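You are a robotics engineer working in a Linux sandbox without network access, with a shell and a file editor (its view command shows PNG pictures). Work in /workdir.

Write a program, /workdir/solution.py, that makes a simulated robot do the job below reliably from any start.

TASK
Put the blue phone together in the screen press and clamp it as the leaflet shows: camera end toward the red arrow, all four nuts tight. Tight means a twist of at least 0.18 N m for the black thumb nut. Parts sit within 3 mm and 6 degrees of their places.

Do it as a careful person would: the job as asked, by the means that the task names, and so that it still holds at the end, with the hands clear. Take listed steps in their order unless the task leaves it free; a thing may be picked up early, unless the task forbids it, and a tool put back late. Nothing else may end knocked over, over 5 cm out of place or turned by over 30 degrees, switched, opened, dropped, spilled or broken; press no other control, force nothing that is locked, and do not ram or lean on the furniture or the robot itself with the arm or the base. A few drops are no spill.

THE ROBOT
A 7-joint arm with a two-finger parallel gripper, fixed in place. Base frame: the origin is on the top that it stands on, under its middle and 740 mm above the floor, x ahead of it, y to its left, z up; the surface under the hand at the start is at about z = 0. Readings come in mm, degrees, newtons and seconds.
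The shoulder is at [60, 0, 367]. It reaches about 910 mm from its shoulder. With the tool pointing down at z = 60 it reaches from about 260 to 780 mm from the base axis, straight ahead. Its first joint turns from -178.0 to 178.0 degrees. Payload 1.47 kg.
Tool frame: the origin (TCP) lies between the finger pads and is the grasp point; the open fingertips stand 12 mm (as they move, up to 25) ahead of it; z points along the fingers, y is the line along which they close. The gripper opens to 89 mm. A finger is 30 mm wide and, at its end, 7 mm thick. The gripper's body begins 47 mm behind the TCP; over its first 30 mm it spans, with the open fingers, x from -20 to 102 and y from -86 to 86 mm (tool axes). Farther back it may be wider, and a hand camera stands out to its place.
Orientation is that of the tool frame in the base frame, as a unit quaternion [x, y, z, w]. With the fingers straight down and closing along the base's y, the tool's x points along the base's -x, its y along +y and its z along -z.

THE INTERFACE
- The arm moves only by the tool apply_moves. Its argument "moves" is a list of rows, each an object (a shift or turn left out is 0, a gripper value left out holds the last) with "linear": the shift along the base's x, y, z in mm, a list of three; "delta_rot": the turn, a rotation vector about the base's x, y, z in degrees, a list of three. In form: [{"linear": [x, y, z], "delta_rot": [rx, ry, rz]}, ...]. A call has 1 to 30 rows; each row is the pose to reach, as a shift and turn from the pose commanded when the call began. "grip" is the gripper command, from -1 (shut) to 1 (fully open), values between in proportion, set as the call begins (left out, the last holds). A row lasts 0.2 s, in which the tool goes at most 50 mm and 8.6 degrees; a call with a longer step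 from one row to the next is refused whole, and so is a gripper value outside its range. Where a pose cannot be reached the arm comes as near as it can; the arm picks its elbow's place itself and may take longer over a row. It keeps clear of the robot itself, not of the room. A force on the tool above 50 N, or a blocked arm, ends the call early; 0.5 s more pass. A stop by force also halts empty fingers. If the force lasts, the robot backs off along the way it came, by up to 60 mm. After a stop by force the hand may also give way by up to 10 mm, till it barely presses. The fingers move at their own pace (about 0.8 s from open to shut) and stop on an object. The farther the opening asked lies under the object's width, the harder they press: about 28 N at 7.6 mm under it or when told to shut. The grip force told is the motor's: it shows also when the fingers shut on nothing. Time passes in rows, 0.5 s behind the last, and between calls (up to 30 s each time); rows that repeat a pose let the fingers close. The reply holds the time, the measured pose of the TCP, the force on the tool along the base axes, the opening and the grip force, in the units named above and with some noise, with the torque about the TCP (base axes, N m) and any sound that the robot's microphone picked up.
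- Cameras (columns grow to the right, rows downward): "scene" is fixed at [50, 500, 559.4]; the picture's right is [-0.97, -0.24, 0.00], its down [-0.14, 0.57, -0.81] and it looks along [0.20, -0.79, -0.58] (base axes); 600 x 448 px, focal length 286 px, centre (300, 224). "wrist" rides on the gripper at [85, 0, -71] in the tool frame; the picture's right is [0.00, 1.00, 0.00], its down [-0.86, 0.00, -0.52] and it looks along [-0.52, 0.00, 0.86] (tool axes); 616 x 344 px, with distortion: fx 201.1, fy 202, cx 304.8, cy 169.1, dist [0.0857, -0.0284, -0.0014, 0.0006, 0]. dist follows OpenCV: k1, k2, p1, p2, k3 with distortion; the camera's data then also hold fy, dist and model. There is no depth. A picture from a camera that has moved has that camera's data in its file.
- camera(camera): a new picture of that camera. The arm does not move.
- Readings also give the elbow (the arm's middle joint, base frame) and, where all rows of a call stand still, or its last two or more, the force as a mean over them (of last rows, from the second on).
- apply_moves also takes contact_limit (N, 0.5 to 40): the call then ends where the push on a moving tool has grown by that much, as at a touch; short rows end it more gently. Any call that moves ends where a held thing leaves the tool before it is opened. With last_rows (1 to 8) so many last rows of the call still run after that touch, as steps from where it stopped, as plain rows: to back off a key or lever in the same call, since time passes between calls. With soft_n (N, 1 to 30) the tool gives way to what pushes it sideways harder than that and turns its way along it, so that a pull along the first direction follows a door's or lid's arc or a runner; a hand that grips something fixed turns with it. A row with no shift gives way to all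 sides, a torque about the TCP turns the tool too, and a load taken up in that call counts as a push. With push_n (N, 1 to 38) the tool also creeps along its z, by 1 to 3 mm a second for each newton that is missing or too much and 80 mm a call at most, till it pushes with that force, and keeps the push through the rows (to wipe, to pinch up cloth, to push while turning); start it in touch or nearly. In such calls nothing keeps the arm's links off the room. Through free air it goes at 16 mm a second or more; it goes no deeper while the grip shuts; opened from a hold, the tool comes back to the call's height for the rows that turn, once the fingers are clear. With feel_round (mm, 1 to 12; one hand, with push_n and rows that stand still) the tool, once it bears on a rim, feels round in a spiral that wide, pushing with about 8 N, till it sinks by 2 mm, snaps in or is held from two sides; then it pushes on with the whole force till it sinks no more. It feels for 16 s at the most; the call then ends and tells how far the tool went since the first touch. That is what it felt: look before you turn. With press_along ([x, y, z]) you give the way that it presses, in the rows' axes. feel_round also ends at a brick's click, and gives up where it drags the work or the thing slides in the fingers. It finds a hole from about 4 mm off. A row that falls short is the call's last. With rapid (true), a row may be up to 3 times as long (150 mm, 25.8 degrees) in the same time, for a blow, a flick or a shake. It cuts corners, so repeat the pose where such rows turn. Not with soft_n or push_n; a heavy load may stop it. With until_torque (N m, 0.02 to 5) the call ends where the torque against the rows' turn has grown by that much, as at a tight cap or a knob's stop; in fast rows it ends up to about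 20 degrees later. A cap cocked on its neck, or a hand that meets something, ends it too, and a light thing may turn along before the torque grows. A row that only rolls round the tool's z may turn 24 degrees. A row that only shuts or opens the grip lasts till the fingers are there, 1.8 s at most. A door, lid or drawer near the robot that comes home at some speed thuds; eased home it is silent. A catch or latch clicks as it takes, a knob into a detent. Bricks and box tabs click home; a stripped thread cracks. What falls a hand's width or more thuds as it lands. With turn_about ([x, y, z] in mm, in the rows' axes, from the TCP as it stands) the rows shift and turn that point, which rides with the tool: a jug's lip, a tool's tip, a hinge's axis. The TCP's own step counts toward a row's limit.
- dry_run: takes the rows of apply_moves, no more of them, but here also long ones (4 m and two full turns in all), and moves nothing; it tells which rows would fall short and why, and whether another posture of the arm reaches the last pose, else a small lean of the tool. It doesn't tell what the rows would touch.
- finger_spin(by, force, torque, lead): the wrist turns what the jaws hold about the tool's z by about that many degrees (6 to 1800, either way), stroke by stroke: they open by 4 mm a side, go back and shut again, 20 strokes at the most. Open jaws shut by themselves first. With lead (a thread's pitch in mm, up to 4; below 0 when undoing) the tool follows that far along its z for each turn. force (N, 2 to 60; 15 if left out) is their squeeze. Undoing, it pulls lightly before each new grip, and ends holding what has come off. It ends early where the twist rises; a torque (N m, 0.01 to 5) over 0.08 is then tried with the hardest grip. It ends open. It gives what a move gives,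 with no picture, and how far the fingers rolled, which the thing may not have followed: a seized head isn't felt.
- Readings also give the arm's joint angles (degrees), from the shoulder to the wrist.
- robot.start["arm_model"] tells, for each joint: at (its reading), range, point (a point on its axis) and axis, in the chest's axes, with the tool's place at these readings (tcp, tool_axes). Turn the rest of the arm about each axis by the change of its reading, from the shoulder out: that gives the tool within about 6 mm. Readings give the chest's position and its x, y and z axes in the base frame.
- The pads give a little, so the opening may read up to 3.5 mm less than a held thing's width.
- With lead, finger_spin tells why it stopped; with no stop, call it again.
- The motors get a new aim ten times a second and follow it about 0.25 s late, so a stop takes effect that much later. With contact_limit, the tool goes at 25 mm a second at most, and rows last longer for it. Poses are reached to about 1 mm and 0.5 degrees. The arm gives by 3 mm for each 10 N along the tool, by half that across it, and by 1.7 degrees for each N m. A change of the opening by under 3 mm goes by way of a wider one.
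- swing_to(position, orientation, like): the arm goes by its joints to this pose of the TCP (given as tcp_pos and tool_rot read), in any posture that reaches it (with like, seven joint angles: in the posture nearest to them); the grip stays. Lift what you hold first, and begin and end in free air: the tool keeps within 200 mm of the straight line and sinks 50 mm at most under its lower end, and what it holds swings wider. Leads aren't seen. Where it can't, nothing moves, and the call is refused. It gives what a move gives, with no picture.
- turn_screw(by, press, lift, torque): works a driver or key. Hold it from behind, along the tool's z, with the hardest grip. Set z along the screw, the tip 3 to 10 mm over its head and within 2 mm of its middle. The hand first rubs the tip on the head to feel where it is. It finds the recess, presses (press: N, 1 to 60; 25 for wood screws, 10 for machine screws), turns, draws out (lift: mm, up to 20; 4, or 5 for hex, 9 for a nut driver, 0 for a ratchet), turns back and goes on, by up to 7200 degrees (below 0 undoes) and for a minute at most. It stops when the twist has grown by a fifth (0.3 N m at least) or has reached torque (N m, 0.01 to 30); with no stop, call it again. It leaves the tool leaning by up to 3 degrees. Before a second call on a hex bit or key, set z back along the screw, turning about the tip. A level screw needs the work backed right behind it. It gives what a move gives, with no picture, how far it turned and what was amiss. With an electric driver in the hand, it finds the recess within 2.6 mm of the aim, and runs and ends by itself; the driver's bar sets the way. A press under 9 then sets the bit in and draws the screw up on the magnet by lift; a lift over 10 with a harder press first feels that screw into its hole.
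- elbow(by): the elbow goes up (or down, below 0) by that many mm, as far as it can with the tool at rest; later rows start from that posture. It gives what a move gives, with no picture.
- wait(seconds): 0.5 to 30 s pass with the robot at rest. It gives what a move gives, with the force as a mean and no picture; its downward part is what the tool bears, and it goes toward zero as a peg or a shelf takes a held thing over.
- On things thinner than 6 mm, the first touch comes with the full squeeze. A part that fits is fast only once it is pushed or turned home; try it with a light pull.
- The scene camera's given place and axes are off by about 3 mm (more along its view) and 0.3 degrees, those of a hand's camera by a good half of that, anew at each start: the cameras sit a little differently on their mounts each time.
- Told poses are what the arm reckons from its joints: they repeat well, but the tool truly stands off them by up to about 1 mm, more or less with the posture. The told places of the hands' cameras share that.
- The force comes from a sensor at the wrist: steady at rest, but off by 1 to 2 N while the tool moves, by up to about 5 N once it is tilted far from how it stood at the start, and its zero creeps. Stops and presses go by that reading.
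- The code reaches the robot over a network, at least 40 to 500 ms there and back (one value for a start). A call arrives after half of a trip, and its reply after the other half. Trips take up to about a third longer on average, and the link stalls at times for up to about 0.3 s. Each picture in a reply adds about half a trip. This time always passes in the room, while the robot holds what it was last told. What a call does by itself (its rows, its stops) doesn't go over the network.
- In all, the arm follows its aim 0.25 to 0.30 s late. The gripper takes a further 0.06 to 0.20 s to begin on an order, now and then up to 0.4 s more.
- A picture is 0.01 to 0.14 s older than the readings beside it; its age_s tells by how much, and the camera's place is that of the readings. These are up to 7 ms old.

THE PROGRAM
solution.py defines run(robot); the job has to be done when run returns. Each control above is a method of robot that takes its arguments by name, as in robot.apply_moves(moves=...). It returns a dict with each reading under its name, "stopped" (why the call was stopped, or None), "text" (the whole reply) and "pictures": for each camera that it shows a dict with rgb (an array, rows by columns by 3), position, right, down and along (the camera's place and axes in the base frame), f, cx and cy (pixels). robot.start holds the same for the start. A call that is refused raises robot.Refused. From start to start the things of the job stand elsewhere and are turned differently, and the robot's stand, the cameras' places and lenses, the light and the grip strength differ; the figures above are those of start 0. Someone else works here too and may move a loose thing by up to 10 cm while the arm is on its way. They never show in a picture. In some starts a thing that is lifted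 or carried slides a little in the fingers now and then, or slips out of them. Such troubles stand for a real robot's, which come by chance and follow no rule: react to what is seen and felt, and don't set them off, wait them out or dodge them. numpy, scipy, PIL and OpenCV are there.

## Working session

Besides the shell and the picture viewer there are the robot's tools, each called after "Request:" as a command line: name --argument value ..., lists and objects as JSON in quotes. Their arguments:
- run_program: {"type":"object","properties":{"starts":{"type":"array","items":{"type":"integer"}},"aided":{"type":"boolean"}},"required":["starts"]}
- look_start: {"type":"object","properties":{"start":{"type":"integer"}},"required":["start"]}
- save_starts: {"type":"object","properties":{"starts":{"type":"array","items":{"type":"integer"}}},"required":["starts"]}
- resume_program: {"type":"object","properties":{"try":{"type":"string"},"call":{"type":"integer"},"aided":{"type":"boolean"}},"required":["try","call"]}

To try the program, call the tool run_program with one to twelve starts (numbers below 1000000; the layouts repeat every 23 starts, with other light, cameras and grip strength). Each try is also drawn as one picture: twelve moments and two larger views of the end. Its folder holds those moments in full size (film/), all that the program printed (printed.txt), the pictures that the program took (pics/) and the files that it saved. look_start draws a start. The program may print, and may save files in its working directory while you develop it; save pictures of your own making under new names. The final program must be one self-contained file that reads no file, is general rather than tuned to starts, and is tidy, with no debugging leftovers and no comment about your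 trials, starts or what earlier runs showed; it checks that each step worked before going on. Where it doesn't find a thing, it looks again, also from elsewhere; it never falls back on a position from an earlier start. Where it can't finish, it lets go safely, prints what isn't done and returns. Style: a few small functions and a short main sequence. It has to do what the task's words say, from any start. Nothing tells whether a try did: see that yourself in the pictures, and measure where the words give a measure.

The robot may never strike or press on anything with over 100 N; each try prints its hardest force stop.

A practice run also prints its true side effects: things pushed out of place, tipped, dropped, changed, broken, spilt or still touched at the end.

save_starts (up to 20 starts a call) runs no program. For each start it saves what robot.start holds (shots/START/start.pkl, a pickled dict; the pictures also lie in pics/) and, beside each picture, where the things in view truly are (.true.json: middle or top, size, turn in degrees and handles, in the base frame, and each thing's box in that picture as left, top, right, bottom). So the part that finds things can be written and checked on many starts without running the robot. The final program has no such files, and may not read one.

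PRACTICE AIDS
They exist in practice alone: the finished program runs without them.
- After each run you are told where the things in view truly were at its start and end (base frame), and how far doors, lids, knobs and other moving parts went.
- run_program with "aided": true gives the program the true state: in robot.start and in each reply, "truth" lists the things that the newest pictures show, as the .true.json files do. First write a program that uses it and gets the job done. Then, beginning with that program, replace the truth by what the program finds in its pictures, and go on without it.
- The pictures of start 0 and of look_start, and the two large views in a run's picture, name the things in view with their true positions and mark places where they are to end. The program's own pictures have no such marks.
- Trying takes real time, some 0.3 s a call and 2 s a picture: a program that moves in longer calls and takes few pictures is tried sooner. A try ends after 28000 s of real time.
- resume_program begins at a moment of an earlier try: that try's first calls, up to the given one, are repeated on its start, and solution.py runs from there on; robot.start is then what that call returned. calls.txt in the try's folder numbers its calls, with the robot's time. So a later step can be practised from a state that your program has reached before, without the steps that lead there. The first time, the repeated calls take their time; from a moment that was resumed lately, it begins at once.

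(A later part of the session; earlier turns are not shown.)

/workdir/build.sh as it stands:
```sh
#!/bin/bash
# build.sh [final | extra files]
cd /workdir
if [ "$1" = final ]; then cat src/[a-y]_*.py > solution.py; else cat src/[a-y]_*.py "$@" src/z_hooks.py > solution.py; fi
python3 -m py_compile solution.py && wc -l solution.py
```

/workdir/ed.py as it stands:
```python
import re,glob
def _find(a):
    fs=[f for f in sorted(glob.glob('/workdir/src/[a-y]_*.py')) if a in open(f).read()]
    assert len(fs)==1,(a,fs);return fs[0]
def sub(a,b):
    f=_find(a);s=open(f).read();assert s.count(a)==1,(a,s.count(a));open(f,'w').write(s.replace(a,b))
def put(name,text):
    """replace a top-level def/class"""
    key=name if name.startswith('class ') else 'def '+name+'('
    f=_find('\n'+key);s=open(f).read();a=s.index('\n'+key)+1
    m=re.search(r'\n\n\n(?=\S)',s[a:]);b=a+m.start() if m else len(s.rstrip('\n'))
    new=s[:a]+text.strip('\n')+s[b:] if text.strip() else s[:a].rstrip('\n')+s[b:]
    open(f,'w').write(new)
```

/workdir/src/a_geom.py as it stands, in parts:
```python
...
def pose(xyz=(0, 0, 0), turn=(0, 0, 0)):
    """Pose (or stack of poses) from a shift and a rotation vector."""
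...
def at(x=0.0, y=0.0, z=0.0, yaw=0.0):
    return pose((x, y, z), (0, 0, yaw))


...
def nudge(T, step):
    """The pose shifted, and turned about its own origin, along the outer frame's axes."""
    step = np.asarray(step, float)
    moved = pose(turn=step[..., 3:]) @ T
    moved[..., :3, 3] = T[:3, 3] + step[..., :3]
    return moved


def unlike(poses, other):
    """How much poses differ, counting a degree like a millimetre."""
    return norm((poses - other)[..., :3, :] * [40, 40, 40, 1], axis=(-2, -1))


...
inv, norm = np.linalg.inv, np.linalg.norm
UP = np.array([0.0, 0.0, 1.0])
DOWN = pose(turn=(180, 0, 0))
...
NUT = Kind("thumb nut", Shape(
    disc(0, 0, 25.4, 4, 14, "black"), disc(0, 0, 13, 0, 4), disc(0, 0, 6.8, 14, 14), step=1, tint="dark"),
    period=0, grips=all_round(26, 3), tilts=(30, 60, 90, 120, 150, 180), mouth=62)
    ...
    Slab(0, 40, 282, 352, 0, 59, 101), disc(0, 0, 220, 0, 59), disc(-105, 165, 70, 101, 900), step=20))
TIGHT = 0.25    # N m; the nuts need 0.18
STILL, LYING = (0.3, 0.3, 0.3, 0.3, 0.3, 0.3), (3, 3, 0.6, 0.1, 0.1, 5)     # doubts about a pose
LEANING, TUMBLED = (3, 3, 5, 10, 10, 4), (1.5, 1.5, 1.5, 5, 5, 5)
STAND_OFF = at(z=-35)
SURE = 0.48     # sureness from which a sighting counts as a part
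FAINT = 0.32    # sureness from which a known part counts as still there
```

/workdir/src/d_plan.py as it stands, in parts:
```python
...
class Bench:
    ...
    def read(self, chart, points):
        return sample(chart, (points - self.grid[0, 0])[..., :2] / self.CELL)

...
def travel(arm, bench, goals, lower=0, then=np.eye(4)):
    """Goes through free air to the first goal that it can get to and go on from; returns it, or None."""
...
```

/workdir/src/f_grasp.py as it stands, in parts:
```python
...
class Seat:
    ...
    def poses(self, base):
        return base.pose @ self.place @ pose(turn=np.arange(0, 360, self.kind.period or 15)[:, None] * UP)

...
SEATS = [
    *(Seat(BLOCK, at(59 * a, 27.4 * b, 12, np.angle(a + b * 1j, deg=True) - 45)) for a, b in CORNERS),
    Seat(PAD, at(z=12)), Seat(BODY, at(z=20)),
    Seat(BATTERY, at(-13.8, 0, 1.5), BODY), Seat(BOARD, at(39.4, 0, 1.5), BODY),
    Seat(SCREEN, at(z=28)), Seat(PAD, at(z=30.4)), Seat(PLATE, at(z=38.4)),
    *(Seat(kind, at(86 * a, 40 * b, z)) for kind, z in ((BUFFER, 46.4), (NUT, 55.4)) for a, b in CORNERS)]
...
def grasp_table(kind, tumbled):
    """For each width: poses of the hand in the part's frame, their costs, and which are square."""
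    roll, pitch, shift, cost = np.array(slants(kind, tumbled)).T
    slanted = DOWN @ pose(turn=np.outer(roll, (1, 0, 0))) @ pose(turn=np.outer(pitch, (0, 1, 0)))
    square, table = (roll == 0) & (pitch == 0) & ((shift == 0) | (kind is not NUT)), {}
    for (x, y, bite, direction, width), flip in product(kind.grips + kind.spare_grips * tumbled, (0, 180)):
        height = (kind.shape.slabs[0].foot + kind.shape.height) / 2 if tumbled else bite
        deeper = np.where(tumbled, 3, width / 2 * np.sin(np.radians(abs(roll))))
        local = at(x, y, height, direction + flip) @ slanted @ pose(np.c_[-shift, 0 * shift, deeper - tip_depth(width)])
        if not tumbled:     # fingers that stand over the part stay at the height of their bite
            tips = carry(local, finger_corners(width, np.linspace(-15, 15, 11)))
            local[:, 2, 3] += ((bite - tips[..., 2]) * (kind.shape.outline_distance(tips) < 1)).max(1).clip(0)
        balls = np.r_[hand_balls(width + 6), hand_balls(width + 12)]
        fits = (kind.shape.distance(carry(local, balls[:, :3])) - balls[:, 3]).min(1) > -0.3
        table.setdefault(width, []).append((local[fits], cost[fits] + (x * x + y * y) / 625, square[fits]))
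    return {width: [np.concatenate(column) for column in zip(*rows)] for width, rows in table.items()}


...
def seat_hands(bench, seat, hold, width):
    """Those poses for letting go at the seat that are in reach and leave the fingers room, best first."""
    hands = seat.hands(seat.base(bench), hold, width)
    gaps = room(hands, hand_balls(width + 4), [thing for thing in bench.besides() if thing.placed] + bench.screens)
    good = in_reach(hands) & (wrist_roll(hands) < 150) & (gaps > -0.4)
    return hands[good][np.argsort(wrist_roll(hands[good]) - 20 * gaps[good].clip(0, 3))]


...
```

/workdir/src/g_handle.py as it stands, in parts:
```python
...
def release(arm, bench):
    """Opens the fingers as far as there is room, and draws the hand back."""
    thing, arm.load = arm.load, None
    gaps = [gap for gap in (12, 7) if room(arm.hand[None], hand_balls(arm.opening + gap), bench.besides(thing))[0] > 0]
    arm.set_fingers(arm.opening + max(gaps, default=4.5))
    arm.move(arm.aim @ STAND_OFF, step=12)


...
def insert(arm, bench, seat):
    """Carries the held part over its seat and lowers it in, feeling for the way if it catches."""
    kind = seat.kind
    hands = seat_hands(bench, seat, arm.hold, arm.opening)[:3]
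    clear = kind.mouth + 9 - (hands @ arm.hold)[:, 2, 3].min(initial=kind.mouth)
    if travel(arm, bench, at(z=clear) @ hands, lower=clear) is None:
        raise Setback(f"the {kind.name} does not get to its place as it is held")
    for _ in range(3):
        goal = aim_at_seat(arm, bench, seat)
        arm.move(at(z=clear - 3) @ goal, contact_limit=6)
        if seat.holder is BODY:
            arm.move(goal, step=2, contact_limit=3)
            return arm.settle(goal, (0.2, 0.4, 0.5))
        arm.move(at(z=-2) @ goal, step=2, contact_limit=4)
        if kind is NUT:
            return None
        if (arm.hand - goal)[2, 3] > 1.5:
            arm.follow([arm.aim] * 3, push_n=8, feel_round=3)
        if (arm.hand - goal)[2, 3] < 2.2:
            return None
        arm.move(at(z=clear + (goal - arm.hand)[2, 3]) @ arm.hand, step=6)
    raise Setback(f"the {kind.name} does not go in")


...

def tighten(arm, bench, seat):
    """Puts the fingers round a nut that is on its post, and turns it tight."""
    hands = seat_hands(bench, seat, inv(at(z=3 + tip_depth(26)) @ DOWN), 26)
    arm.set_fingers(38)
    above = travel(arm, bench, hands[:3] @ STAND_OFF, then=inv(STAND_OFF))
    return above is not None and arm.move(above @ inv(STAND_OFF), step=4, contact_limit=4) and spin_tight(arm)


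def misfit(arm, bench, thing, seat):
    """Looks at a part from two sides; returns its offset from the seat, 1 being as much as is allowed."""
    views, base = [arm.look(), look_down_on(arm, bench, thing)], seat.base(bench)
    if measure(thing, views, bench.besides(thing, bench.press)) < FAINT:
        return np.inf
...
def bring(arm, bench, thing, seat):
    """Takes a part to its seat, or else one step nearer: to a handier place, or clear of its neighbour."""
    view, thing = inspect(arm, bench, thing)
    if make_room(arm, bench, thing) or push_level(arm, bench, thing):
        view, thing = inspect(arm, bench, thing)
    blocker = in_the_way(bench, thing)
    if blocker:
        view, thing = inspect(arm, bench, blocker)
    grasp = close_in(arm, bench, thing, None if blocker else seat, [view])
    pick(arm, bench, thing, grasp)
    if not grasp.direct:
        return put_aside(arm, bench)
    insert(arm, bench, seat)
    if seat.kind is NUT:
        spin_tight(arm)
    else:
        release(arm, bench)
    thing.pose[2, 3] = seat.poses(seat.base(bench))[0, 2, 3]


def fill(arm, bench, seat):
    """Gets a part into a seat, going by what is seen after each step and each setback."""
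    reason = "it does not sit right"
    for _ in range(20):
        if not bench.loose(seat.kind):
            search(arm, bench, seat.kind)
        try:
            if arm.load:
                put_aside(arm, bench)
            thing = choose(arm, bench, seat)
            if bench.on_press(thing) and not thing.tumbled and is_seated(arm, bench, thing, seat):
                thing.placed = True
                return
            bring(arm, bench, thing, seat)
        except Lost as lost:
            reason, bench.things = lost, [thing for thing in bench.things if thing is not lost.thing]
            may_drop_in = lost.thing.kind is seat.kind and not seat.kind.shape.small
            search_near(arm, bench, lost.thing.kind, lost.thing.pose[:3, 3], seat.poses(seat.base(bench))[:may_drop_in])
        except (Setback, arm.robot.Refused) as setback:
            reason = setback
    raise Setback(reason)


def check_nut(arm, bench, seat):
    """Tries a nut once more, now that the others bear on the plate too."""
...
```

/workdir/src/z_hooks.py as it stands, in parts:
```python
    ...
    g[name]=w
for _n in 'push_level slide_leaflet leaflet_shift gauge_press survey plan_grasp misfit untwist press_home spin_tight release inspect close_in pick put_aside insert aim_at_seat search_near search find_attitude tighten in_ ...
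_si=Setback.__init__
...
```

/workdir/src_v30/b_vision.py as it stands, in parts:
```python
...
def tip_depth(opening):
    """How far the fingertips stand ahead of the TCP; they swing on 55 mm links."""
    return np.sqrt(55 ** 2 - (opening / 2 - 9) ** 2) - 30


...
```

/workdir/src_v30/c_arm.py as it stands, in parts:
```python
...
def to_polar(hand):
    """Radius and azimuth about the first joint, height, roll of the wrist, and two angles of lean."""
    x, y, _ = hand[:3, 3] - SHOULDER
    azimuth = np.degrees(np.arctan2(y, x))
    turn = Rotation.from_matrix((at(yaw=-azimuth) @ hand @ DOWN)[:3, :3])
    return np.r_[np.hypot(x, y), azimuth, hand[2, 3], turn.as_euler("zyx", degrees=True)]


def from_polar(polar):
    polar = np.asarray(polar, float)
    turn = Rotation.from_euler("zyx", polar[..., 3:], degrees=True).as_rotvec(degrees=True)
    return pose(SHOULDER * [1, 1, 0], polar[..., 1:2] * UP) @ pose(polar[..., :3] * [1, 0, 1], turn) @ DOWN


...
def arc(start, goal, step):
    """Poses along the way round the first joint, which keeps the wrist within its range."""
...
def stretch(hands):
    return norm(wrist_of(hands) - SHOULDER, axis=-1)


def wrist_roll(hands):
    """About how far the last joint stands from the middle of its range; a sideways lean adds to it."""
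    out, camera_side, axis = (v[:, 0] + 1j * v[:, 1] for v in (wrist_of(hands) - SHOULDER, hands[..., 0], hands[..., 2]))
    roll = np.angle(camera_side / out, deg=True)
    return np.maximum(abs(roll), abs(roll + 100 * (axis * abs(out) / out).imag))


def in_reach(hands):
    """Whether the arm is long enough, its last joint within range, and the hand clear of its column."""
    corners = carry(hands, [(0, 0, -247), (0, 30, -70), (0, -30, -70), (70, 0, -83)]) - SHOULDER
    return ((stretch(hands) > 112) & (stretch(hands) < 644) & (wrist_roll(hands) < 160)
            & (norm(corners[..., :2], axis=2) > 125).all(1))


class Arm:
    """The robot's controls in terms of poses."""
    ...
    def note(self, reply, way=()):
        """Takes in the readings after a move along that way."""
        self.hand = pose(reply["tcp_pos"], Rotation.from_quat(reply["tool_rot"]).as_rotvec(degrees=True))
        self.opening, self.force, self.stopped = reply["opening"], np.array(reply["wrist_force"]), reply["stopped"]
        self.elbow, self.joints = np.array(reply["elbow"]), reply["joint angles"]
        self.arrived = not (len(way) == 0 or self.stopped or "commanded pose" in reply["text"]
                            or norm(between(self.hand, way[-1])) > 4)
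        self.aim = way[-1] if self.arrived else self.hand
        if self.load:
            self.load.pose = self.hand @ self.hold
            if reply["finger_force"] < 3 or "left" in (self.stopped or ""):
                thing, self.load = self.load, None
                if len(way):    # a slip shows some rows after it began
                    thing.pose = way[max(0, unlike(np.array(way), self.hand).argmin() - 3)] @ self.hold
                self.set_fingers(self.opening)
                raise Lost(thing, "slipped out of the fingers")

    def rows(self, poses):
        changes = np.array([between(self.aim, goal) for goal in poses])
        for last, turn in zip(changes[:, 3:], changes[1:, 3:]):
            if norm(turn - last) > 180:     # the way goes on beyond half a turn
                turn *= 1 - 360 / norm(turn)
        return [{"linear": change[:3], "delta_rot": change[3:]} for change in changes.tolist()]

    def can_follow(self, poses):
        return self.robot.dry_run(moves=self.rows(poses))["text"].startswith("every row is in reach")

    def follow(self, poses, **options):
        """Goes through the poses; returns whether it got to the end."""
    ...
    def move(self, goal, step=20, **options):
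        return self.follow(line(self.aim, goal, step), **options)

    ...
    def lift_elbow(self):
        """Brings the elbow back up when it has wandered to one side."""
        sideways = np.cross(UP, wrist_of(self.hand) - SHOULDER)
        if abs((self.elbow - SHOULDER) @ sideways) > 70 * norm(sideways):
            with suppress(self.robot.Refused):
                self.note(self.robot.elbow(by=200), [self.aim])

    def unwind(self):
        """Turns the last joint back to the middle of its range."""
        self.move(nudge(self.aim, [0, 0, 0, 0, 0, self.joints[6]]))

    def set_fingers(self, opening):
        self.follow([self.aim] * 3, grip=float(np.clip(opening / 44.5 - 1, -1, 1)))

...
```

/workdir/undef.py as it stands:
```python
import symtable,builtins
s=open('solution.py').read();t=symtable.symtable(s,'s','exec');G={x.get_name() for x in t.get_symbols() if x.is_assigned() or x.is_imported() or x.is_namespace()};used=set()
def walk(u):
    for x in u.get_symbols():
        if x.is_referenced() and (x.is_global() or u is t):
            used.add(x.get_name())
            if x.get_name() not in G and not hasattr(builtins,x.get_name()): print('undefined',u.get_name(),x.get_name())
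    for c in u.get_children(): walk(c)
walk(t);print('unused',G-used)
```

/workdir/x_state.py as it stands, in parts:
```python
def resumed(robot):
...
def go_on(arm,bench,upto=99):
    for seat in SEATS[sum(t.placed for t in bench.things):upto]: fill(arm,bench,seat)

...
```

Request:
resume_program --try "031_start134" --call 654 --aided true

```text
start 134: the program ran to its end; ended at 1729 s after 113 calls; force stops 0; side effects: none; picture: runs/033_start134/film.png
truly, at the start (base frame, mm): cream corner block middle [402.0, 293.0, 11.0], turned 14.0 degrees; cream corner block middle [296.0, 210.0, 11.0], turned -175.0 degrees; cream corner block middle [319.0, 155.0, 11.0], turned -125.0 degrees; cream corner block middle [153.0, -87.0, 11.0], turned -75.0 degrees; red press pad middle [284.0, 24.0, 4.0], turned 51.0 degrees; red press pad middle [209.0, 62.0, 4.0], turned 47.0 degrees; blue phone body middle [364.0, -270.0, 4.0], turned -36.0 degrees; small main board middle [645.0, -179.0, 11.0], turned -55.0 degrees; slim black battery middle [577.0, -145.0, 11.0], turned -46.0 degrees; white touch screen middle [561.0, -307.0, 10.0], turned 45.0 degrees; clear press plate middle [465.0, -12.0, 16.0], turned -49.0 degrees; yellow buffer middle [223.0, -81.0, 5.0], turned 34.0 degrees; yellow buffer middle [513.0, 67.0, 5.0], turned 69.0 degrees; black thumb nut middle [630.0, -66.0, 7.0], turned -31.0 degrees; black thumb nut middle [672.0, -113.0, 7.0], turned -170.0 degrees; black thumb nut middle [501.0, -219.0, 7.0], turned 169.0 degrees
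truly, at the end (base frame, mm): cream corner block middle [408.0, -178.0, 23.0], turned -135.0 degrees; cream corner block middle [447.0, -139.0, 23.0], turned -45.0 degrees; cream corner block middle [325.0, -94.0, 23.0], turned 135.0 degrees; cream corner block middle [363.0, -55.0, 23.0], turned 45.0 degrees; red press pad middle [386.0, -117.0, 16.0], turned -45.0 degrees; red press pad middle [386.0, -116.0, 34.0], turned -45.0 degrees; blue phone body middle [386.0, -117.0, 24.0], turned -45.0 degrees; clear press plate middle [385.0, -117.0, 54.0], turned 135.0 degrees; yellow buffer middle [353.0, -28.0, 51.0], turned 153.0 degrees; yellow buffer middle [297.0, -84.0, 51.0], turned 98.0 degrees; yellow buffer middle [417.0, -206.0, 51.0], turned 117.0 degrees; black thumb nut middle [474.0, -149.0, 62.0], turned -67.0 degrees; black thumb nut middle [296.0, -84.0, 62.0], turned -87.0 degrees; black thumb nut middle [501.0, -219.0, 7.0], turned 169.0 degrees; black thumb nut middle [663.0, -270.0, 7.0], turned 160.0 degrees; press leaflet middle [629.0, 127.0, 133.0], turned -45.0 degrees
idle [0.01, -0.02, 0.02] [-42.0]
grip [0.02, -0.12, -0.05] 25.0 26.0
11 13 10 11 15 [-50.0] 13 10 8 17 18 [-58.0] 16 15 12 15 8 [-63.0] 24 17 25 26 28 [-70.0] 26 33 31 30 26 [-74.0] 25 13 21 10 13 [-74.0] 15 15 15 26 22 [-75.0] 28 22 26 26 16 [-76.0] 22 19 20 23 25 [-77.0]
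0 0.25 (0.06, 24.7) (1, [-0.1, 0.6, 1.5], -0.2, 'stopped in row 3: the torque g') [-77.0]
0 0.25 (0.16, 25.6) (60, [-0.1, -0.3, 0.3], 0.21, '') [-80.0]
0 0.3 (0.12, 24.9) (1, [-0.8, -1.0, 0.7], -0.12, 'stopped in row 3: the torque g') [-80.0]
0 0.35 (0.12, 24.7) (60, [-3.1, -0.5, 1.3], 0.19, '') [-82.0]
0 0.4 (0.11, 24.8) (60, [-0.1, -1.2, 0.5], 0.27, '') [-84.0]
0 0.5 (0.1, 25.0) (60, [0.1, 0.4, 0.4], 0.19, '') [-86.0]
20.5 0.25 (0.06, 12.2) (60, [-2.0, -2.6, 1.9], 0.11, '') [-87.0]
20.5 0.3 (0.09, 12.4) (59, [-3.0, -3.3, 2.8], 0.2, '') [-87.0]
20.5 0.35 (-0.03, 12.7) (60, [-2.6, -0.8, 2.2], 0.14, '') [-87.0]
calls 767 pics 0 cpu 1 wall 190
```

```bash
cd /workdir && python3 - <<'EOF'
from ed import *
put('spin_tight','''
def snug(arm):
    """Turns the nut between the fingers in small steps, reading the twist; returns whether it is tight."""
    idle, twist = arm.twist, 0
    arm.set_fingers(0)
    for _ in range(30):
        arm.move(nudge(arm.aim, [0, 0, 0, 0, 0, -3]))
        twist = max(twist, arm.twist - idle)
        if twist > 1.45 * TIGHT:
            break
    arm.set_fingers(38)
    arm.unwind()
    return twist > 1.2 * TIGHT


def spin_tight(arm, down=False):
    """Runs the nut under the hand down its post and tightens it; returns whether it is tight."""
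    arm.load, lowest = None, arm.hand[2, 3] - 12
    for _ in range(10):
        tight = down and snug(arm)
        if tight:
            break
        arm.note(arm.robot.finger_spin(by=1800, torque=0.07, lead=1.0))
        stopped = arm.stopped or ""
        down = "twist" in stopped
        if arm.opening < 33:
            arm.set_fingers(38)
        arm.unwind()
        if "nothing" in stopped or "force" in stopped or arm.hand[2, 3] < lowest:
            break
    arm.move(arm.aim @ STAND_OFF, step=12)
    arm.lift_elbow()
    return tight
''')
sub('above @ inv(STAND_OFF), step=4, contact_limit=4) and spin_tight(arm)','above @ inv(STAND_OFF), step=4, contact_limit=4) and spin_tight(arm, True)')
sub('TIGHT = 0.25    # N m; the nuts need 0.18','TIGHT = 0.18    # N m')
sub('''self.elbow, self.joints = np.array(reply["elbow"]), reply["joint angles"]''','''self.elbow, self.joints, self.twist = np.array(reply["elbow"]), reply["joint angles"], reply["moment"][2]''')
EOF
cat > x_t.py <<'EOF'

def run(robot):
    arm=Arm(robot);print([j['range'] for j in robot.start['arm_model']['joints']] if 'joints' in robot.start['arm_model'] else robot.start['arm_model'].keys())
    arm.move(nudge(arm.aim,[0,0,30,0,0,0]));arm.unwind();arm.set_fingers(38)
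    def rep(t): print(t,arm.hand[:3,3],np.round(arm.joints),arm.elbow,'%.0f'%stretch(arm.hand),(arm.stopped or '')[:90])
    for (x,y),roll in (((200,59),0),((200,59),60),((200,59),-60),((200,59),150)):
        r,az=to_polar(at(x,y)@DOWN)[:2]
        hi=from_polar([300,az,200,roll,0,0]);arm.follow([*arc(arm.aim,hi,38),hi]);arm.lift_elbow();rep('hi')
        g=from_polar([r,az,125,roll,0,0])
        print(robot.dry_run(moves=arm.rows([g,at(z=-52)@g]))['text'][:200])
        arm.move(g);rep('above');arm.move(at(z=-52)@g,step=4,contact_limit=5);rep('down')
        arm.move(at(z=10)@arm.aim)
        if roll==0:
          for d in (160,-160,-160,160):
            arm.move(nudge(arm.aim,[0,0,0,0,0,d]));rep('turn')
        arm.move(at(z=42)@arm.aim);arm.move(hi)
EOF
./build.sh x_t.py
```

```text
1910 solution.py
```

Request:
run_program --starts '[95]' --aided true

```text
start 95: the program ran to its end; ended at 86 s after 38 calls; force stops 0; side effects: none; picture: runs/034_start95/film.png
truly, at the start (base frame, mm): cream corner block middle [160.0, 465.0, 11.0], turned -14.0 degrees; cream corner block middle [379.0, 465.0, 11.0], turned 105.0 degrees; cream corner block middle [524.0, 401.0, 11.0], turned -3.0 degrees; cream corner block middle [375.0, 392.0, 11.0], turned 73.0 degrees; red press pad middle [242.0, 308.0, 4.0], turned -14.0 degrees; red press pad middle [263.0, 399.0, 4.0], turned 2.0 degrees; blue phone body middle [285.0, -185.0, 4.0], turned 178.0 degrees; small main board middle [372.0, -97.0, 12.0], turned -85.0 degrees; slim black battery middle [392.0, 6.0, 10.0], turned -97.0 degrees; white touch screen middle [231.0, -102.0, 10.0], turned 3.0 degrees; clear press plate middle [389.0, 178.0, 16.0], turned -98.0 degrees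; yellow buffer middle [73.0, 448.0, 5.0], turned 87.0 degrees; yellow buffer middle [353.0, 325.0, 5.0], turned -3.0 degrees; yellow buffer middle [439.0, 405.0, 5.0], turned -12.0 degrees; yellow buffer middle [120.0, 252.0, 5.0], turned -170.0 degrees; black thumb nut middle [434.0, -66.0, 7.0], turned 144.0 degrees
truly, at the end (base frame, mm): cream corner block middle [160.0, 465.0, 11.0], turned -14.0 degrees; cream corner block middle [379.0, 465.0, 11.0], turned 105.0 degrees; cream corner block middle [524.0, 401.0, 11.0], turned -3.0 degrees; cream corner block middle [375.0, 392.0, 11.0], turned 73.0 degrees; red press pad middle [242.0, 308.0, 4.0], turned -14.0 degrees; red press pad middle [263.0, 399.0, 4.0], turned 2.0 degrees; blue phone body middle [285.0, -185.0, 4.0], turned 178.0 degrees; small main board middle [372.0, -97.0, 12.0], turned -85.0 degrees; slim black battery middle [392.0, 6.0, 10.0], turned -97.0 degrees; white touch screen middle [231.0, -102.0, 10.0], turned 3.0 degrees; clear press plate middle [389.0, 178.0, 16.0], turned -98.0 degrees; yellow buffer middle [73.0, 448.0, 5.0], turned 87.0 degrees; yellow buffer middle [353.0, 325.0, 5.0], turned -3.0 degrees; yellow buffer middle [439.0, 405.0, 5.0], turned -12.0 degrees; yellow buffer middle [120.0, 252.0, 5.0], turned -170.0 degrees; black thumb nut middle [434.0, -66.0, 7.0], turned 144.0 degrees
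dict_keys(['at', 'range', 'point', 'axis', 'slides', 'tcp', 'tool_axes'])
hi [336.6 116.1 200. ] [ 46. -23. -25. 160. -14.  41.  10.] [ 27.9 -64.9 656. ] 238 
would fall short: row 1, 2 (row 1: joint 4 at its end (1 is at the shoulder); short by 23.0 mm and 0.0 degrees; another posture of the arm reaches the last pose)
above [220.7  68.4 136.5] [ 67. -94. -84. 181. -84.  93.  45.] [  -8.2 -289.   354.9] 100 
down [220.5  67.1 128.7] [  67. -102.  -90.  181.  -90.  102.   45.] [  -4.  -285.2  308. ] 100 
turn [221.4  67.8 138.9] [  68. -112.  -90.  181.  -90.  112. -114.] [   4.8 -271.   256. ] 100 
turn [220.8  67.8 139.5] [ 68. -94. -83. 181. -82.  95.  46.] [  -2.1 -291.   351.9] 102 
turn [222.4  67.7 139. ] [ 65. -84. -79. 181. -79.  84. 175.] [ -14.  -285.   407.1] 102 
turn [222.5  68.1 138.8] [ 68. -94. -83. 180. -83.  94.  18.] [  -0.1 -290.9  356.1] 102 
hi [336.7 117.5 199.7] [ 84. -43. -65. 157. -48.  56. -23.] [  89.9 -187.   597. ] 239 
would fall short: row 1, 2 (row 1: joint 4 at its end (1 is at the shoulder); short by 23.0 mm and 0.0 degrees; another posture of the arm reaches the last pose)
above [220.6  68.8 136.2] [ 67. -92. -83. 181. -84.  92. -15.] [  -6.9 -289.9  360.9] 99 
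down [220.5  68.2 129.7] [  68. -102.  -90.  181.  -90.  102.  -14.] [  -1. -285.  309.] 100 
hi [335.8 116.5 199. ] [ 41. -22. -20. 161. -11.  41.  68.] [ 23.7 -55.1 657. ] 238 
would fall short: row 1, 2 (row 1: joint 4 at its end (1 is at the shoulder); short by 23.0 mm and 0.0 degrees; another posture of the arm reaches the last pose)
above [220.4  68.1 135.6] [ 66. -92. -84. 181. -83.  92. 104.] [  -9.8 -289.1  362. ] 100 
down [220.1  67.6 128.8] [  67. -101.  -90.  181.  -90.  102.  105.] [  -4. -285.  309.] 101 
hi [336.4 116.3 199.7] [  92.  -56.  -71.  156.  -58.   67. -106.] [ 116.8 -232.   544. ] 239 
would fall short: row 1, 2 (row 1: joint 4 at its end (1 is at the shoulder); short by 23.0 mm and 0.0 degrees; no clear posture reaches the last pose from here; it does with the tool turned by [-15.0
above [227.5  70.2 139.8] [  63.  -67.  -70.  181.  -70.   66. -109.] [ -16.1 -255.9  499. ] 109 
down [223.1  68.8 129.8] [  66.  -79.  -81.  181.  -81.   79. -106.] [  -9.1 -282.   431. ] 102 
calls 38 pics 0 cpu 1 wall 36
```

```bash
cd /workdir && cat > x_t.py <<'EOF'

def run(robot):
    arm=Arm(robot);print(robot.start['arm_model']['range'])
    arm.move(nudge(arm.aim,[0,0,30,0,0,0]));arm.unwind();arm.set_fingers(38)
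    def rep(t): print(t,arm.hand[:3,3],np.round(arm.joints),arm.elbow,'roll %.0f'%to_polar(arm.hand)[3],(arm.stopped or '')[:90])
    def swing(hi,like):
        try: arm.note(robot.swing_to(position=hi[:3,3].tolist(),orientation=Rotation.from_matrix(hi[:3,:3]).as_quat().tolist(),like=[float(x) for x in like]));rep('swung')
        except robot.Refused as e: print('refused',e)
    for (x,y),roll,j5 in (((200,59),80,150),((200,59),-80,-150)):
        r,az=to_polar(at(x,y)@DOWN)[:2]
        hi=from_polar([280,az,330,roll,0,0]);arm.follow([*arc(arm.aim,hi,38),hi]);arm.lift_elbow();rep('hi')
        swing(hi,[az,-15,0,140,j5,-55,roll-180*np.sign(roll)])
        g=from_polar([r,az,125,roll,0,0])
        print(robot.dry_run(moves=arm.rows([g,at(z=-52)@g]))['text'][:200])
        arm.move(g);rep('above');arm.move(at(z=-52)@g,step=4,contact_limit=5);rep('down')
        print([(d,arm.can_follow([from_polar([r,az,80,d*np.sign(roll),0,0])])) for d in range(0,180,15)])
        r=robot.finger_spin(by=400,torque=0.07);arm.note(r);rep('spin');print(r['text'].split('chest axes')[1][60:])
        arm.set_fingers(38)
        arm.move(at(z=52)@arm.aim);arm.move(hi);rep('out')
        swing(hi,[az,-15,0,140,0,55,roll])
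EOF
./build.sh x_t.py
```

```text
1914 solution.py
```

Request:
run_program --starts '[95]' --aided true

```text
start 95: the program ran to its end; ended at 59 s after 49 calls; force stops 0; side effects: none; picture: runs/035_start95/film.png
truly, at the start (base frame, mm): cream corner block middle [160.0, 465.0, 11.0], turned -14.0 degrees; cream corner block middle [379.0, 465.0, 11.0], turned 105.0 degrees; cream corner block middle [524.0, 401.0, 11.0], turned -3.0 degrees; cream corner block middle [375.0, 392.0, 11.0], turned 73.0 degrees; red press pad middle [242.0, 308.0, 4.0], turned -14.0 degrees; red press pad middle [263.0, 399.0, 4.0], turned 2.0 degrees; blue phone body middle [285.0, -185.0, 4.0], turned 178.0 degrees; small main board middle [372.0, -97.0, 12.0], turned -85.0 degrees; slim black battery middle [392.0, 6.0, 10.0], turned -97.0 degrees; white touch screen middle [231.0, -102.0, 10.0], turned 3.0 degrees; clear press plate middle [389.0, 178.0, 16.0], turned -98.0 degrees; yellow buffer middle [73.0, 448.0, 5.0], turned 87.0 degrees; yellow buffer middle [353.0, 325.0, 5.0], turned -3.0 degrees; yellow buffer middle [439.0, 405.0, 5.0], turned -12.0 degrees; yellow buffer middle [120.0, 252.0, 5.0], turned -170.0 degrees; black thumb nut middle [434.0, -66.0, 7.0], turned 144.0 degrees
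truly, at the end (base frame, mm): cream corner block middle [160.0, 465.0, 11.0], turned -14.0 degrees; cream corner block middle [379.0, 465.0, 11.0], turned 105.0 degrees; cream corner block middle [524.0, 401.0, 11.0], turned -3.0 degrees; cream corner block middle [375.0, 392.0, 11.0], turned 73.0 degrees; red press pad middle [242.0, 308.0, 4.0], turned -14.0 degrees; red press pad middle [263.0, 399.0, 4.0], turned 2.0 degrees; blue phone body middle [285.0, -185.0, 4.0], turned 178.0 degrees; small main board middle [372.0, -97.0, 12.0], turned -85.0 degrees; slim black battery middle [392.0, 6.0, 10.0], turned -97.0 degrees; white touch screen middle [231.0, -102.0, 10.0], turned 3.0 degrees; clear press plate middle [389.0, 178.0, 16.0], turned -98.0 degrees; yellow buffer middle [73.0, 448.0, 5.0], turned 87.0 degrees; yellow buffer middle [353.0, 325.0, 5.0], turned -3.0 degrees; yellow buffer middle [439.0, 405.0, 5.0], turned -12.0 degrees; yellow buffer middle [120.0, 252.0, 5.0], turned -170.0 degrees; black thumb nut middle [434.0, -66.0, 7.0], turned 144.0 degrees
[[-175.0, 175.0], [-116.0, 118.0], [-175.0, 175.0], [-3.0, 181.0], [-175.0, 175.0], [-95.0, 178.0], [-175.0, 175.0]]
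hi [318.  108.  329.9] [ 43. -41. -17. 150. -12.  70. -69.] [ -43.  -115.1  622. ] roll 80 
swung [317.8 108.8 330. ] [ -11.  -45.   28.  149.   20.   73. -100.] [-105.1   57.9  608. ] roll 80 
would fall short: row 1, 2 (row 1: joint 4 at its end (1 is at the shoulder); short by 32.0 mm and 0.0 degrees; another posture of the arm reaches the last pose)
above [216.   67.  152.9] [  67. -104.  -80.  181.  -80.  104.  -34.] [  -2.  -284.   304.1] roll 79 
down [215.7  65.6 149.2] [  68. -116.  -86.  181.  -86.  116.  -33.] [  12.1 -265.9  243.1] roll 80 
[(0, False), (15, False), (30, False), (45, False), (60, False), (75, False), (90, False), (105, False), (120, False), (135, False), (150, False), (165, False)]
spin [215.8  65.4 149.1] [  68. -116.  -86.  181.  -86.  116.  -33.] [  12.1 -265.9  243.1] roll 80 the jaws are shut, and hold nothing
s rolled: 0.0
strokes: 0
stopped: the jaws are shut, and hold nothing
out [317.7 109.2 330.1] [106. -82. -50. 144. -52. 105. -24.] [ 177.1 -262.9  442. ] roll 80 
swung [317.4 108.8 329.6] [102. -78. -50. 145. -50. 102. -27.] [ 158.9 -264.9  461. ] roll 80 
hi [318.6 108.5 330.4] [ 36. -40. -11. 150.  -8.  69.  87.] [-54.1 -94.  624.9] roll -80 
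swung [318.2 108.4 329.5] [ 62. -47. -32. 149. -24.  74. 103.] [  -0.9 -174.8  600. ] roll -80 
would fall short: row 1, 2 (row 1: joint 4 at its end (1 is at the shoulder); short by 32.0 mm and 0.0 degrees; another posture of the arm reaches the last pose)
above [215.9  67.  152.9] [  68. -105.  -81.  181.  -80.  105.  126.] [   0.8 -283.1  297.9] roll -80 
down [215.1  66.2 149.7] [  69. -116.  -86.  181.  -85.  116.  128.] [  13.  -266.8  243.2] roll -81 
[(0, False), (15, False), (30, False), (45, False), (60, False), (75, False), (90, False), (105, False), (120, False), (135, False), (150, False), (165, False)]
spin [215.2  66.  149.6] [  69. -116.  -86.  181.  -86.  116.  128.] [  13. -267.  244.] roll -81 the jaws are shut, and hold nothing
s rolled: 0.0
strokes: 0
stopped: the jaws are shut, and hold nothing
out [318.1 109.  329.8] [106. -82. -50. 144. -52. 106. 135.] [ 178.9 -262.9  441. ] roll -80 
swung [318.4 108.9 330.1] [-75. -98.  47. 142.  58. 122.  15.] [ 19.  295.1 363. ] roll -80 
calls 49 pics 0 cpu 1 wall 29
```

```bash
cd /workdir && python3 - <<'EOF'
s=open('x_t.py').read()
s=s.replace("hi=from_polar([280,az,330,roll,0,0])","hi=from_polar([280,az,260,roll,0,0])")
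s=s.replace("swing(hi,[az,-15,0,140,j5,-55,","swing(from_polar([r+30,az,200,roll,0,0]),[az,-25,0,150,j5,-55,")
s=s.replace("swing(hi,[az,-15,0,140,0,55,roll])","swing(hi,[az,-30,0,155,0,50,-roll])")
s=s.replace("((200,59),-80,-150)):","((200,59),-80,-150),((200,59),80,-150),((200,59),-80,150)):")
s=s.replace("r=robot.finger_spin","#")
open('x_t.py','w').write(s)
EOF
./build.sh x_t.py
```

```text
1914 solution.py
```

Request:
run_program --starts '[95]' --aided true

```text
start 95: the program ran to its end; ended at 105 s after 91 calls; force stops 0; side effects: none; picture: runs/036_start95/film.png
truly, at the start (base frame, mm): cream corner block middle [160.0, 465.0, 11.0], turned -14.0 degrees; cream corner block middle [379.0, 465.0, 11.0], turned 105.0 degrees; cream corner block middle [524.0, 401.0, 11.0], turned -3.0 degrees; cream corner block middle [375.0, 392.0, 11.0], turned 73.0 degrees; red press pad middle [242.0, 308.0, 4.0], turned -14.0 degrees; red press pad middle [263.0, 399.0, 4.0], turned 2.0 degrees; blue phone body middle [285.0, -185.0, 4.0], turned 178.0 degrees; small main board middle [372.0, -97.0, 12.0], turned -85.0 degrees; slim black battery middle [392.0, 6.0, 10.0], turned -97.0 degrees; white touch screen middle [231.0, -102.0, 10.0], turned 3.0 degrees; clear press plate middle [389.0, 178.0, 16.0], turned -98.0 degrees; yellow buffer middle [73.0, 448.0, 5.0], turned 87.0 degrees; yellow buffer middle [353.0, 325.0, 5.0], turned -3.0 degrees; yellow buffer middle [439.0, 405.0, 5.0], turned -12.0 degrees; yellow buffer middle [120.0, 252.0, 5.0], turned -170.0 degrees; black thumb nut middle [434.0, -66.0, 7.0], turned 144.0 degrees
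truly, at the end (base frame, mm): cream corner block middle [160.0, 465.0, 11.0], turned -14.0 degrees; cream corner block middle [379.0, 465.0, 11.0], turned 105.0 degrees; cream corner block middle [524.0, 401.0, 11.0], turned -3.0 degrees; cream corner block middle [375.0, 392.0, 11.0], turned 73.0 degrees; red press pad middle [242.0, 308.0, 4.0], turned -14.0 degrees; red press pad middle [263.0, 399.0, 4.0], turned 2.0 degrees; blue phone body middle [285.0, -185.0, 4.0], turned 178.0 degrees; small main board middle [372.0, -97.0, 12.0], turned -85.0 degrees; slim black battery middle [392.0, 6.0, 10.0], turned -97.0 degrees; white touch screen middle [231.0, -102.0, 10.0], turned 3.0 degrees; clear press plate middle [389.0, 178.0, 16.0], turned -98.0 degrees; yellow buffer middle [73.0, 448.0, 5.0], turned 87.0 degrees; yellow buffer middle [353.0, 325.0, 5.0], turned -3.0 degrees; yellow buffer middle [439.0, 405.0, 5.0], turned -12.0 degrees; yellow buffer middle [120.0, 252.0, 5.0], turned -170.0 degrees; black thumb nut middle [434.0, -66.0, 7.0], turned 144.0 degrees
 113.  -95. -175.] [ 294.  -175.9  420. ] roll 79 
swung [317.8 108.4 260.2] [ 24. -34.  -1. 159.  -0.  55. -80.] [-50.9 -49.  639. ] roll 80 
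hi [318.4 108.9 259.8] [ 12. -34.  11. 159.   8.  56.  74.] [-62.  -15.  638.1] roll -80 
swung [227.2  70.5 200. ] [ -76.  -71.   66.  165. -118.  -78.  175.] [ 42.1 274.  483. ] roll -80 
would fall short: row 1, 2 (row 1: the arm would meet the robot's body; short by 78.0 mm and 0.0 degrees; another posture of the arm reaches the last pose)
above [226.6  70.  198.5] [ -76.  -71.   66.  165. -118.  -78.  175.] [ 42.1 274.  483. ] roll -80 
down [226.7  70.  197.4] [ -76.  -71.   66.  165. -118.  -78.  175.] [ 42.1 274.  483. ] roll -80 
[(0, False), (15, False), (30, False), (45, False), (60, False), (75, False), (90, False), (105, False), (120, False), (135, False), (150, False), (165, False)]
out [282.2  92.4 236.3] [ -87.  -83.   66.  152. -114.  -95.  175.] [ 94.  289.9 423.9] roll -80 
refused it found no way there; nothing moved
hi [317.7 108.8 260.2] [ -63.  -15.   76.  132. -162.  -53.   78.] [ 76.   80.1 652.8] roll 80 
swung [227.   70.4 200.1] [ 101.   78. -114.  166. -116.  -84.   11.] [ 54.1 286.9 446. ] roll 80 
every row is in reach
above [200.6  58.9 125.4] [ 102.   66.  -99.  175. -101.  -66.    5.] [ 55.1 267.7 495.9] roll 80 
down [200.8  59.1  73.3] [ 92.  60. -79. 176. -81. -60.  -6.] [100.9 260.2 504.9] roll 80 
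[(0, True), (15, True), (30, True), (45, True), (60, True), (75, True), (90, True), (105, True), (120, True), (135, True), (150, True), (165, False)]
out [318.9 108.7 259.7] [  97.   57. -109.  138. -125.  -77.   35.] [ 79.1 241.8 538.9] roll 80 
swung [318.1 108.5 260. ] [ 23. -34.  -0. 159.  -0.  55. -80.] [-51.8 -48.  639. ] roll 80 
hi [317.7 108.9 259.7] [ 11. -35.  12. 159.   8.  56.  73.] [-65. -14. 637.] roll -80 
swung [227.7  70.1 200.1] [122. -73. -66. 165. 117. -80. -14.] [ 247.9 -205.2  473.1] roll -80 
every row is in reach
above [200.3  59.4 125.2] [106. -19. -66. 167. 139. -27. -43.] [127.  -60.  651.1] roll -80 
down [200.1  59.   72.3] [ 163.   -9. -116.  172.  115.   -9.  -11.] [139.9  25.  653. ] roll -80 
[(0, True), (15, True), (30, True), (45, True), (60, True), (75, True), (90, True), (105, True), (120, True), (135, True), (150, False), (165, False)]
out [318.  109.1 260.1] [116. -26. -76. 133. 150. -57. -65.] [156.  -81.  637.1] roll -80 
swung [317.8 108.6 259.6] [ 21. -34.   2. 159.   1.  55.  79.] [-54.  -41.9 639. ] roll -80 
calls 90 pics 0 cpu 1 wall 48
```

```bash
cd /workdir && cp -r src src_v36 && python3 - <<'EOF'
from ed import *
put('snug','''
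def stroke_round(arm, hand, hold):
    """Poses of the hand three degrees apart, clockwise round the nut that it holds like this."""
    angles = np.arange(-240, 241, 3)
    hands = hand @ hold @ pose(turn=np.outer(angles, -UP)) @ inv(hold)
    spans = np.cumsum(~in_reach(hands) | (stretch(hands) < min(125, stretch(hand) - 1)))
    hands = hands[spans == spans[angles == 0]][1:]
    return hands[np.sort(np.argsort(wrist_roll(hands))[:65])]


def screw(arm, hands, post):
    """Follows a stroke, in small steps once the nut resists; returns the greatest twist felt."""
    twist = 0
    while len(hands) and twist < 1.45 * TIGHT:
        step, hands = np.split(hands, [1 if twist > 0.6 * TIGHT else 10])
        if not arm.follow(step[::-2][::-1]):
            break
        twist = max(twist, arm.twist + np.cross((arm.hand - post)[:3, 3], arm.force)[2] / 1000)
    return twist
''')
put('spin_tight','''
def spin_tight(arm, seated, hold):
    """Screws the nut between the fingers down its post, stroke by stroke; returns whether it is tight."""
    hands, rise, twist = stroke_round(arm, seated, hold), (arm.hand - seated)[2, 3] - 0.5, 0
    arm.load = None
    for _ in range(1000 // len(hands)):
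        arm.follow(at(z=rise) @ hands[:unlike(hands, arm.hand).argmin() + 1:2][::-1])
        arm.set_fingers(0)
        if arm.opening > 22:
            rises = (rise - np.arange(len(hands)) / 120).clip(0)
            twist, rise = screw(arm, pose(np.outer(rises, UP)) @ hands, seated @ hold), rises[-1]
        gone = arm.opening < 22
        arm.set_fingers(38)
        if gone or twist > 1.2 * TIGHT:
            break
    arm.move(arm.aim @ STAND_OFF, step=12)
    arm.lift_elbow()
    return twist > 1.2 * TIGHT
''')
put('tighten','''
def tighten(arm, bench, seat):
    """Puts the fingers round a nut that is on its post, and turns it tight."""
    arm.set_fingers(38)
    for pitch in (0, LEAN, -LEAN):
        hold = inv(at(z=3 + abs(pitch) / 8) @ DOWN @ pose(turn=(0, pitch, 0)) @ at(z=-tip_depth(26)))
        above = travel(arm, bench, seat_hands(bench, seat, hold, 26)[:3] @ STAND_OFF, then=inv(STAND_OFF))
        if above is not None:
            seated = above @ inv(STAND_OFF)
            return arm.move(seated, step=4, contact_limit=4) and spin_tight(arm, seated, hold)
    return False
''')
sub('''        if kind is NUT:
            return None
''','''        if kind is NUT:
            return spin_tight(arm, goal, arm.hold)
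''')
sub('''    if seat.kind is NUT:
        spin_tight(arm)
    else:
        release(arm, bench)''','''    if arm.load:
        release(arm, bench)''')
sub('''    square, table = (roll == 0) & (pitch == 0) & ((shift == 0) | (kind is not NUT)), {}
''','''    square, table = (pitch == 0) | ((abs(pitch) == LEAN) & (kind.period == 0)), {}
    square &= (roll == 0) & ((shift == 0) | (kind is not NUT))
''')
sub('''STAND_OFF = at(z=-35)
''','''STAND_OFF = at(z=-35)
LEAN = 16       # of the hand at a post that is too near the arm's column for an upright hand
''')
EOF
cat > x_t.py <<'EOF'

def run(robot):
    arm,bench=resumed(robot);arm.load.placed=True;arm.load.pose=SEATS[16].poses(bench.press)[0];arm.load=None
    arm.move(arm.aim@STAND_OFF)
    go_on(arm,bench)
    for s in SEATS[15:]: check_nut(arm,bench,s)
EOF
./build.sh x_state.py x_t.py; python3 undef.py
```

```text
1927 solution.py
unused set()
```

Request:
resume_program --try "031_start134" --call 654 --aided true

```text
start 134: the program ran to its end; ended at 2284 s after 363 calls; force stops 0; side effects: none; picture: runs/037_start134/film.png
truly, at the start (base frame, mm): cream corner block middle [402.0, 293.0, 11.0], turned 14.0 degrees; cream corner block middle [296.0, 210.0, 11.0], turned -175.0 degrees; cream corner block middle [319.0, 155.0, 11.0], turned -125.0 degrees; cream corner block middle [153.0, -87.0, 11.0], turned -75.0 degrees; red press pad middle [284.0, 24.0, 4.0], turned 51.0 degrees; red press pad middle [209.0, 62.0, 4.0], turned 47.0 degrees; blue phone body middle [364.0, -270.0, 4.0], turned -36.0 degrees; small main board middle [645.0, -179.0, 11.0], turned -55.0 degrees; slim black battery middle [577.0, -145.0, 11.0], turned -46.0 degrees; white touch screen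 middle [561.0, -307.0, 10.0], turned 45.0 degrees; clear press plate middle [465.0, -12.0, 16.0], turned -49.0 degrees; yellow buffer middle [223.0, -81.0, 5.0], turned 34.0 degrees; yellow buffer middle [513.0, 67.0, 5.0], turned 69.0 degrees; black thumb nut middle [630.0, -66.0, 7.0], turned -31.0 degrees; black thumb nut middle [672.0, -113.0, 7.0], turned -170.0 degrees; black thumb nut middle [501.0, -219.0, 7.0], turned 169.0 degrees
truly, at the end (base frame, mm): cream corner block middle [408.0, -178.0, 23.0], turned -135.0 degrees; cream corner block middle [447.0, -139.0, 23.0], turned -45.0 degrees; cream corner block middle [325.0, -94.0, 23.0], turned 135.0 degrees; cream corner block middle [363.0, -55.0, 23.0], turned 45.0 degrees; red press pad middle [386.0, -117.0, 16.0], turned -45.0 degrees; red press pad middle [386.0, -116.0, 34.0], turned -45.0 degrees; blue phone body middle [386.0, -117.0, 24.0], turned -45.0 degrees; white touch screen middle [386.0, -117.0, 29.0], turned -45.0 degrees; clear press plate middle [385.0, -117.0, 54.0], turned 135.0 degrees; yellow buffer middle [353.0, -28.0, 51.0], turned 153.0 degrees; yellow buffer middle [297.0, -84.0, 51.0], turned 99.0 degrees; yellow buffer middle [417.0, -206.0, 51.0], turned 117.0 degrees; yellow buffer middle [475.0, -149.0, 51.0], turned 104.0 degrees; black thumb nut middle [474.0, -149.0, 62.0], turned -72.0 degrees; black thumb nut middle [296.0, -84.0, 62.0], turned -69.0 degrees; black thumb nut middle [418.0, -206.0, 62.0], turned 114.0 degrees
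calls 1017 pics 10 cpu 14 wall 552
```

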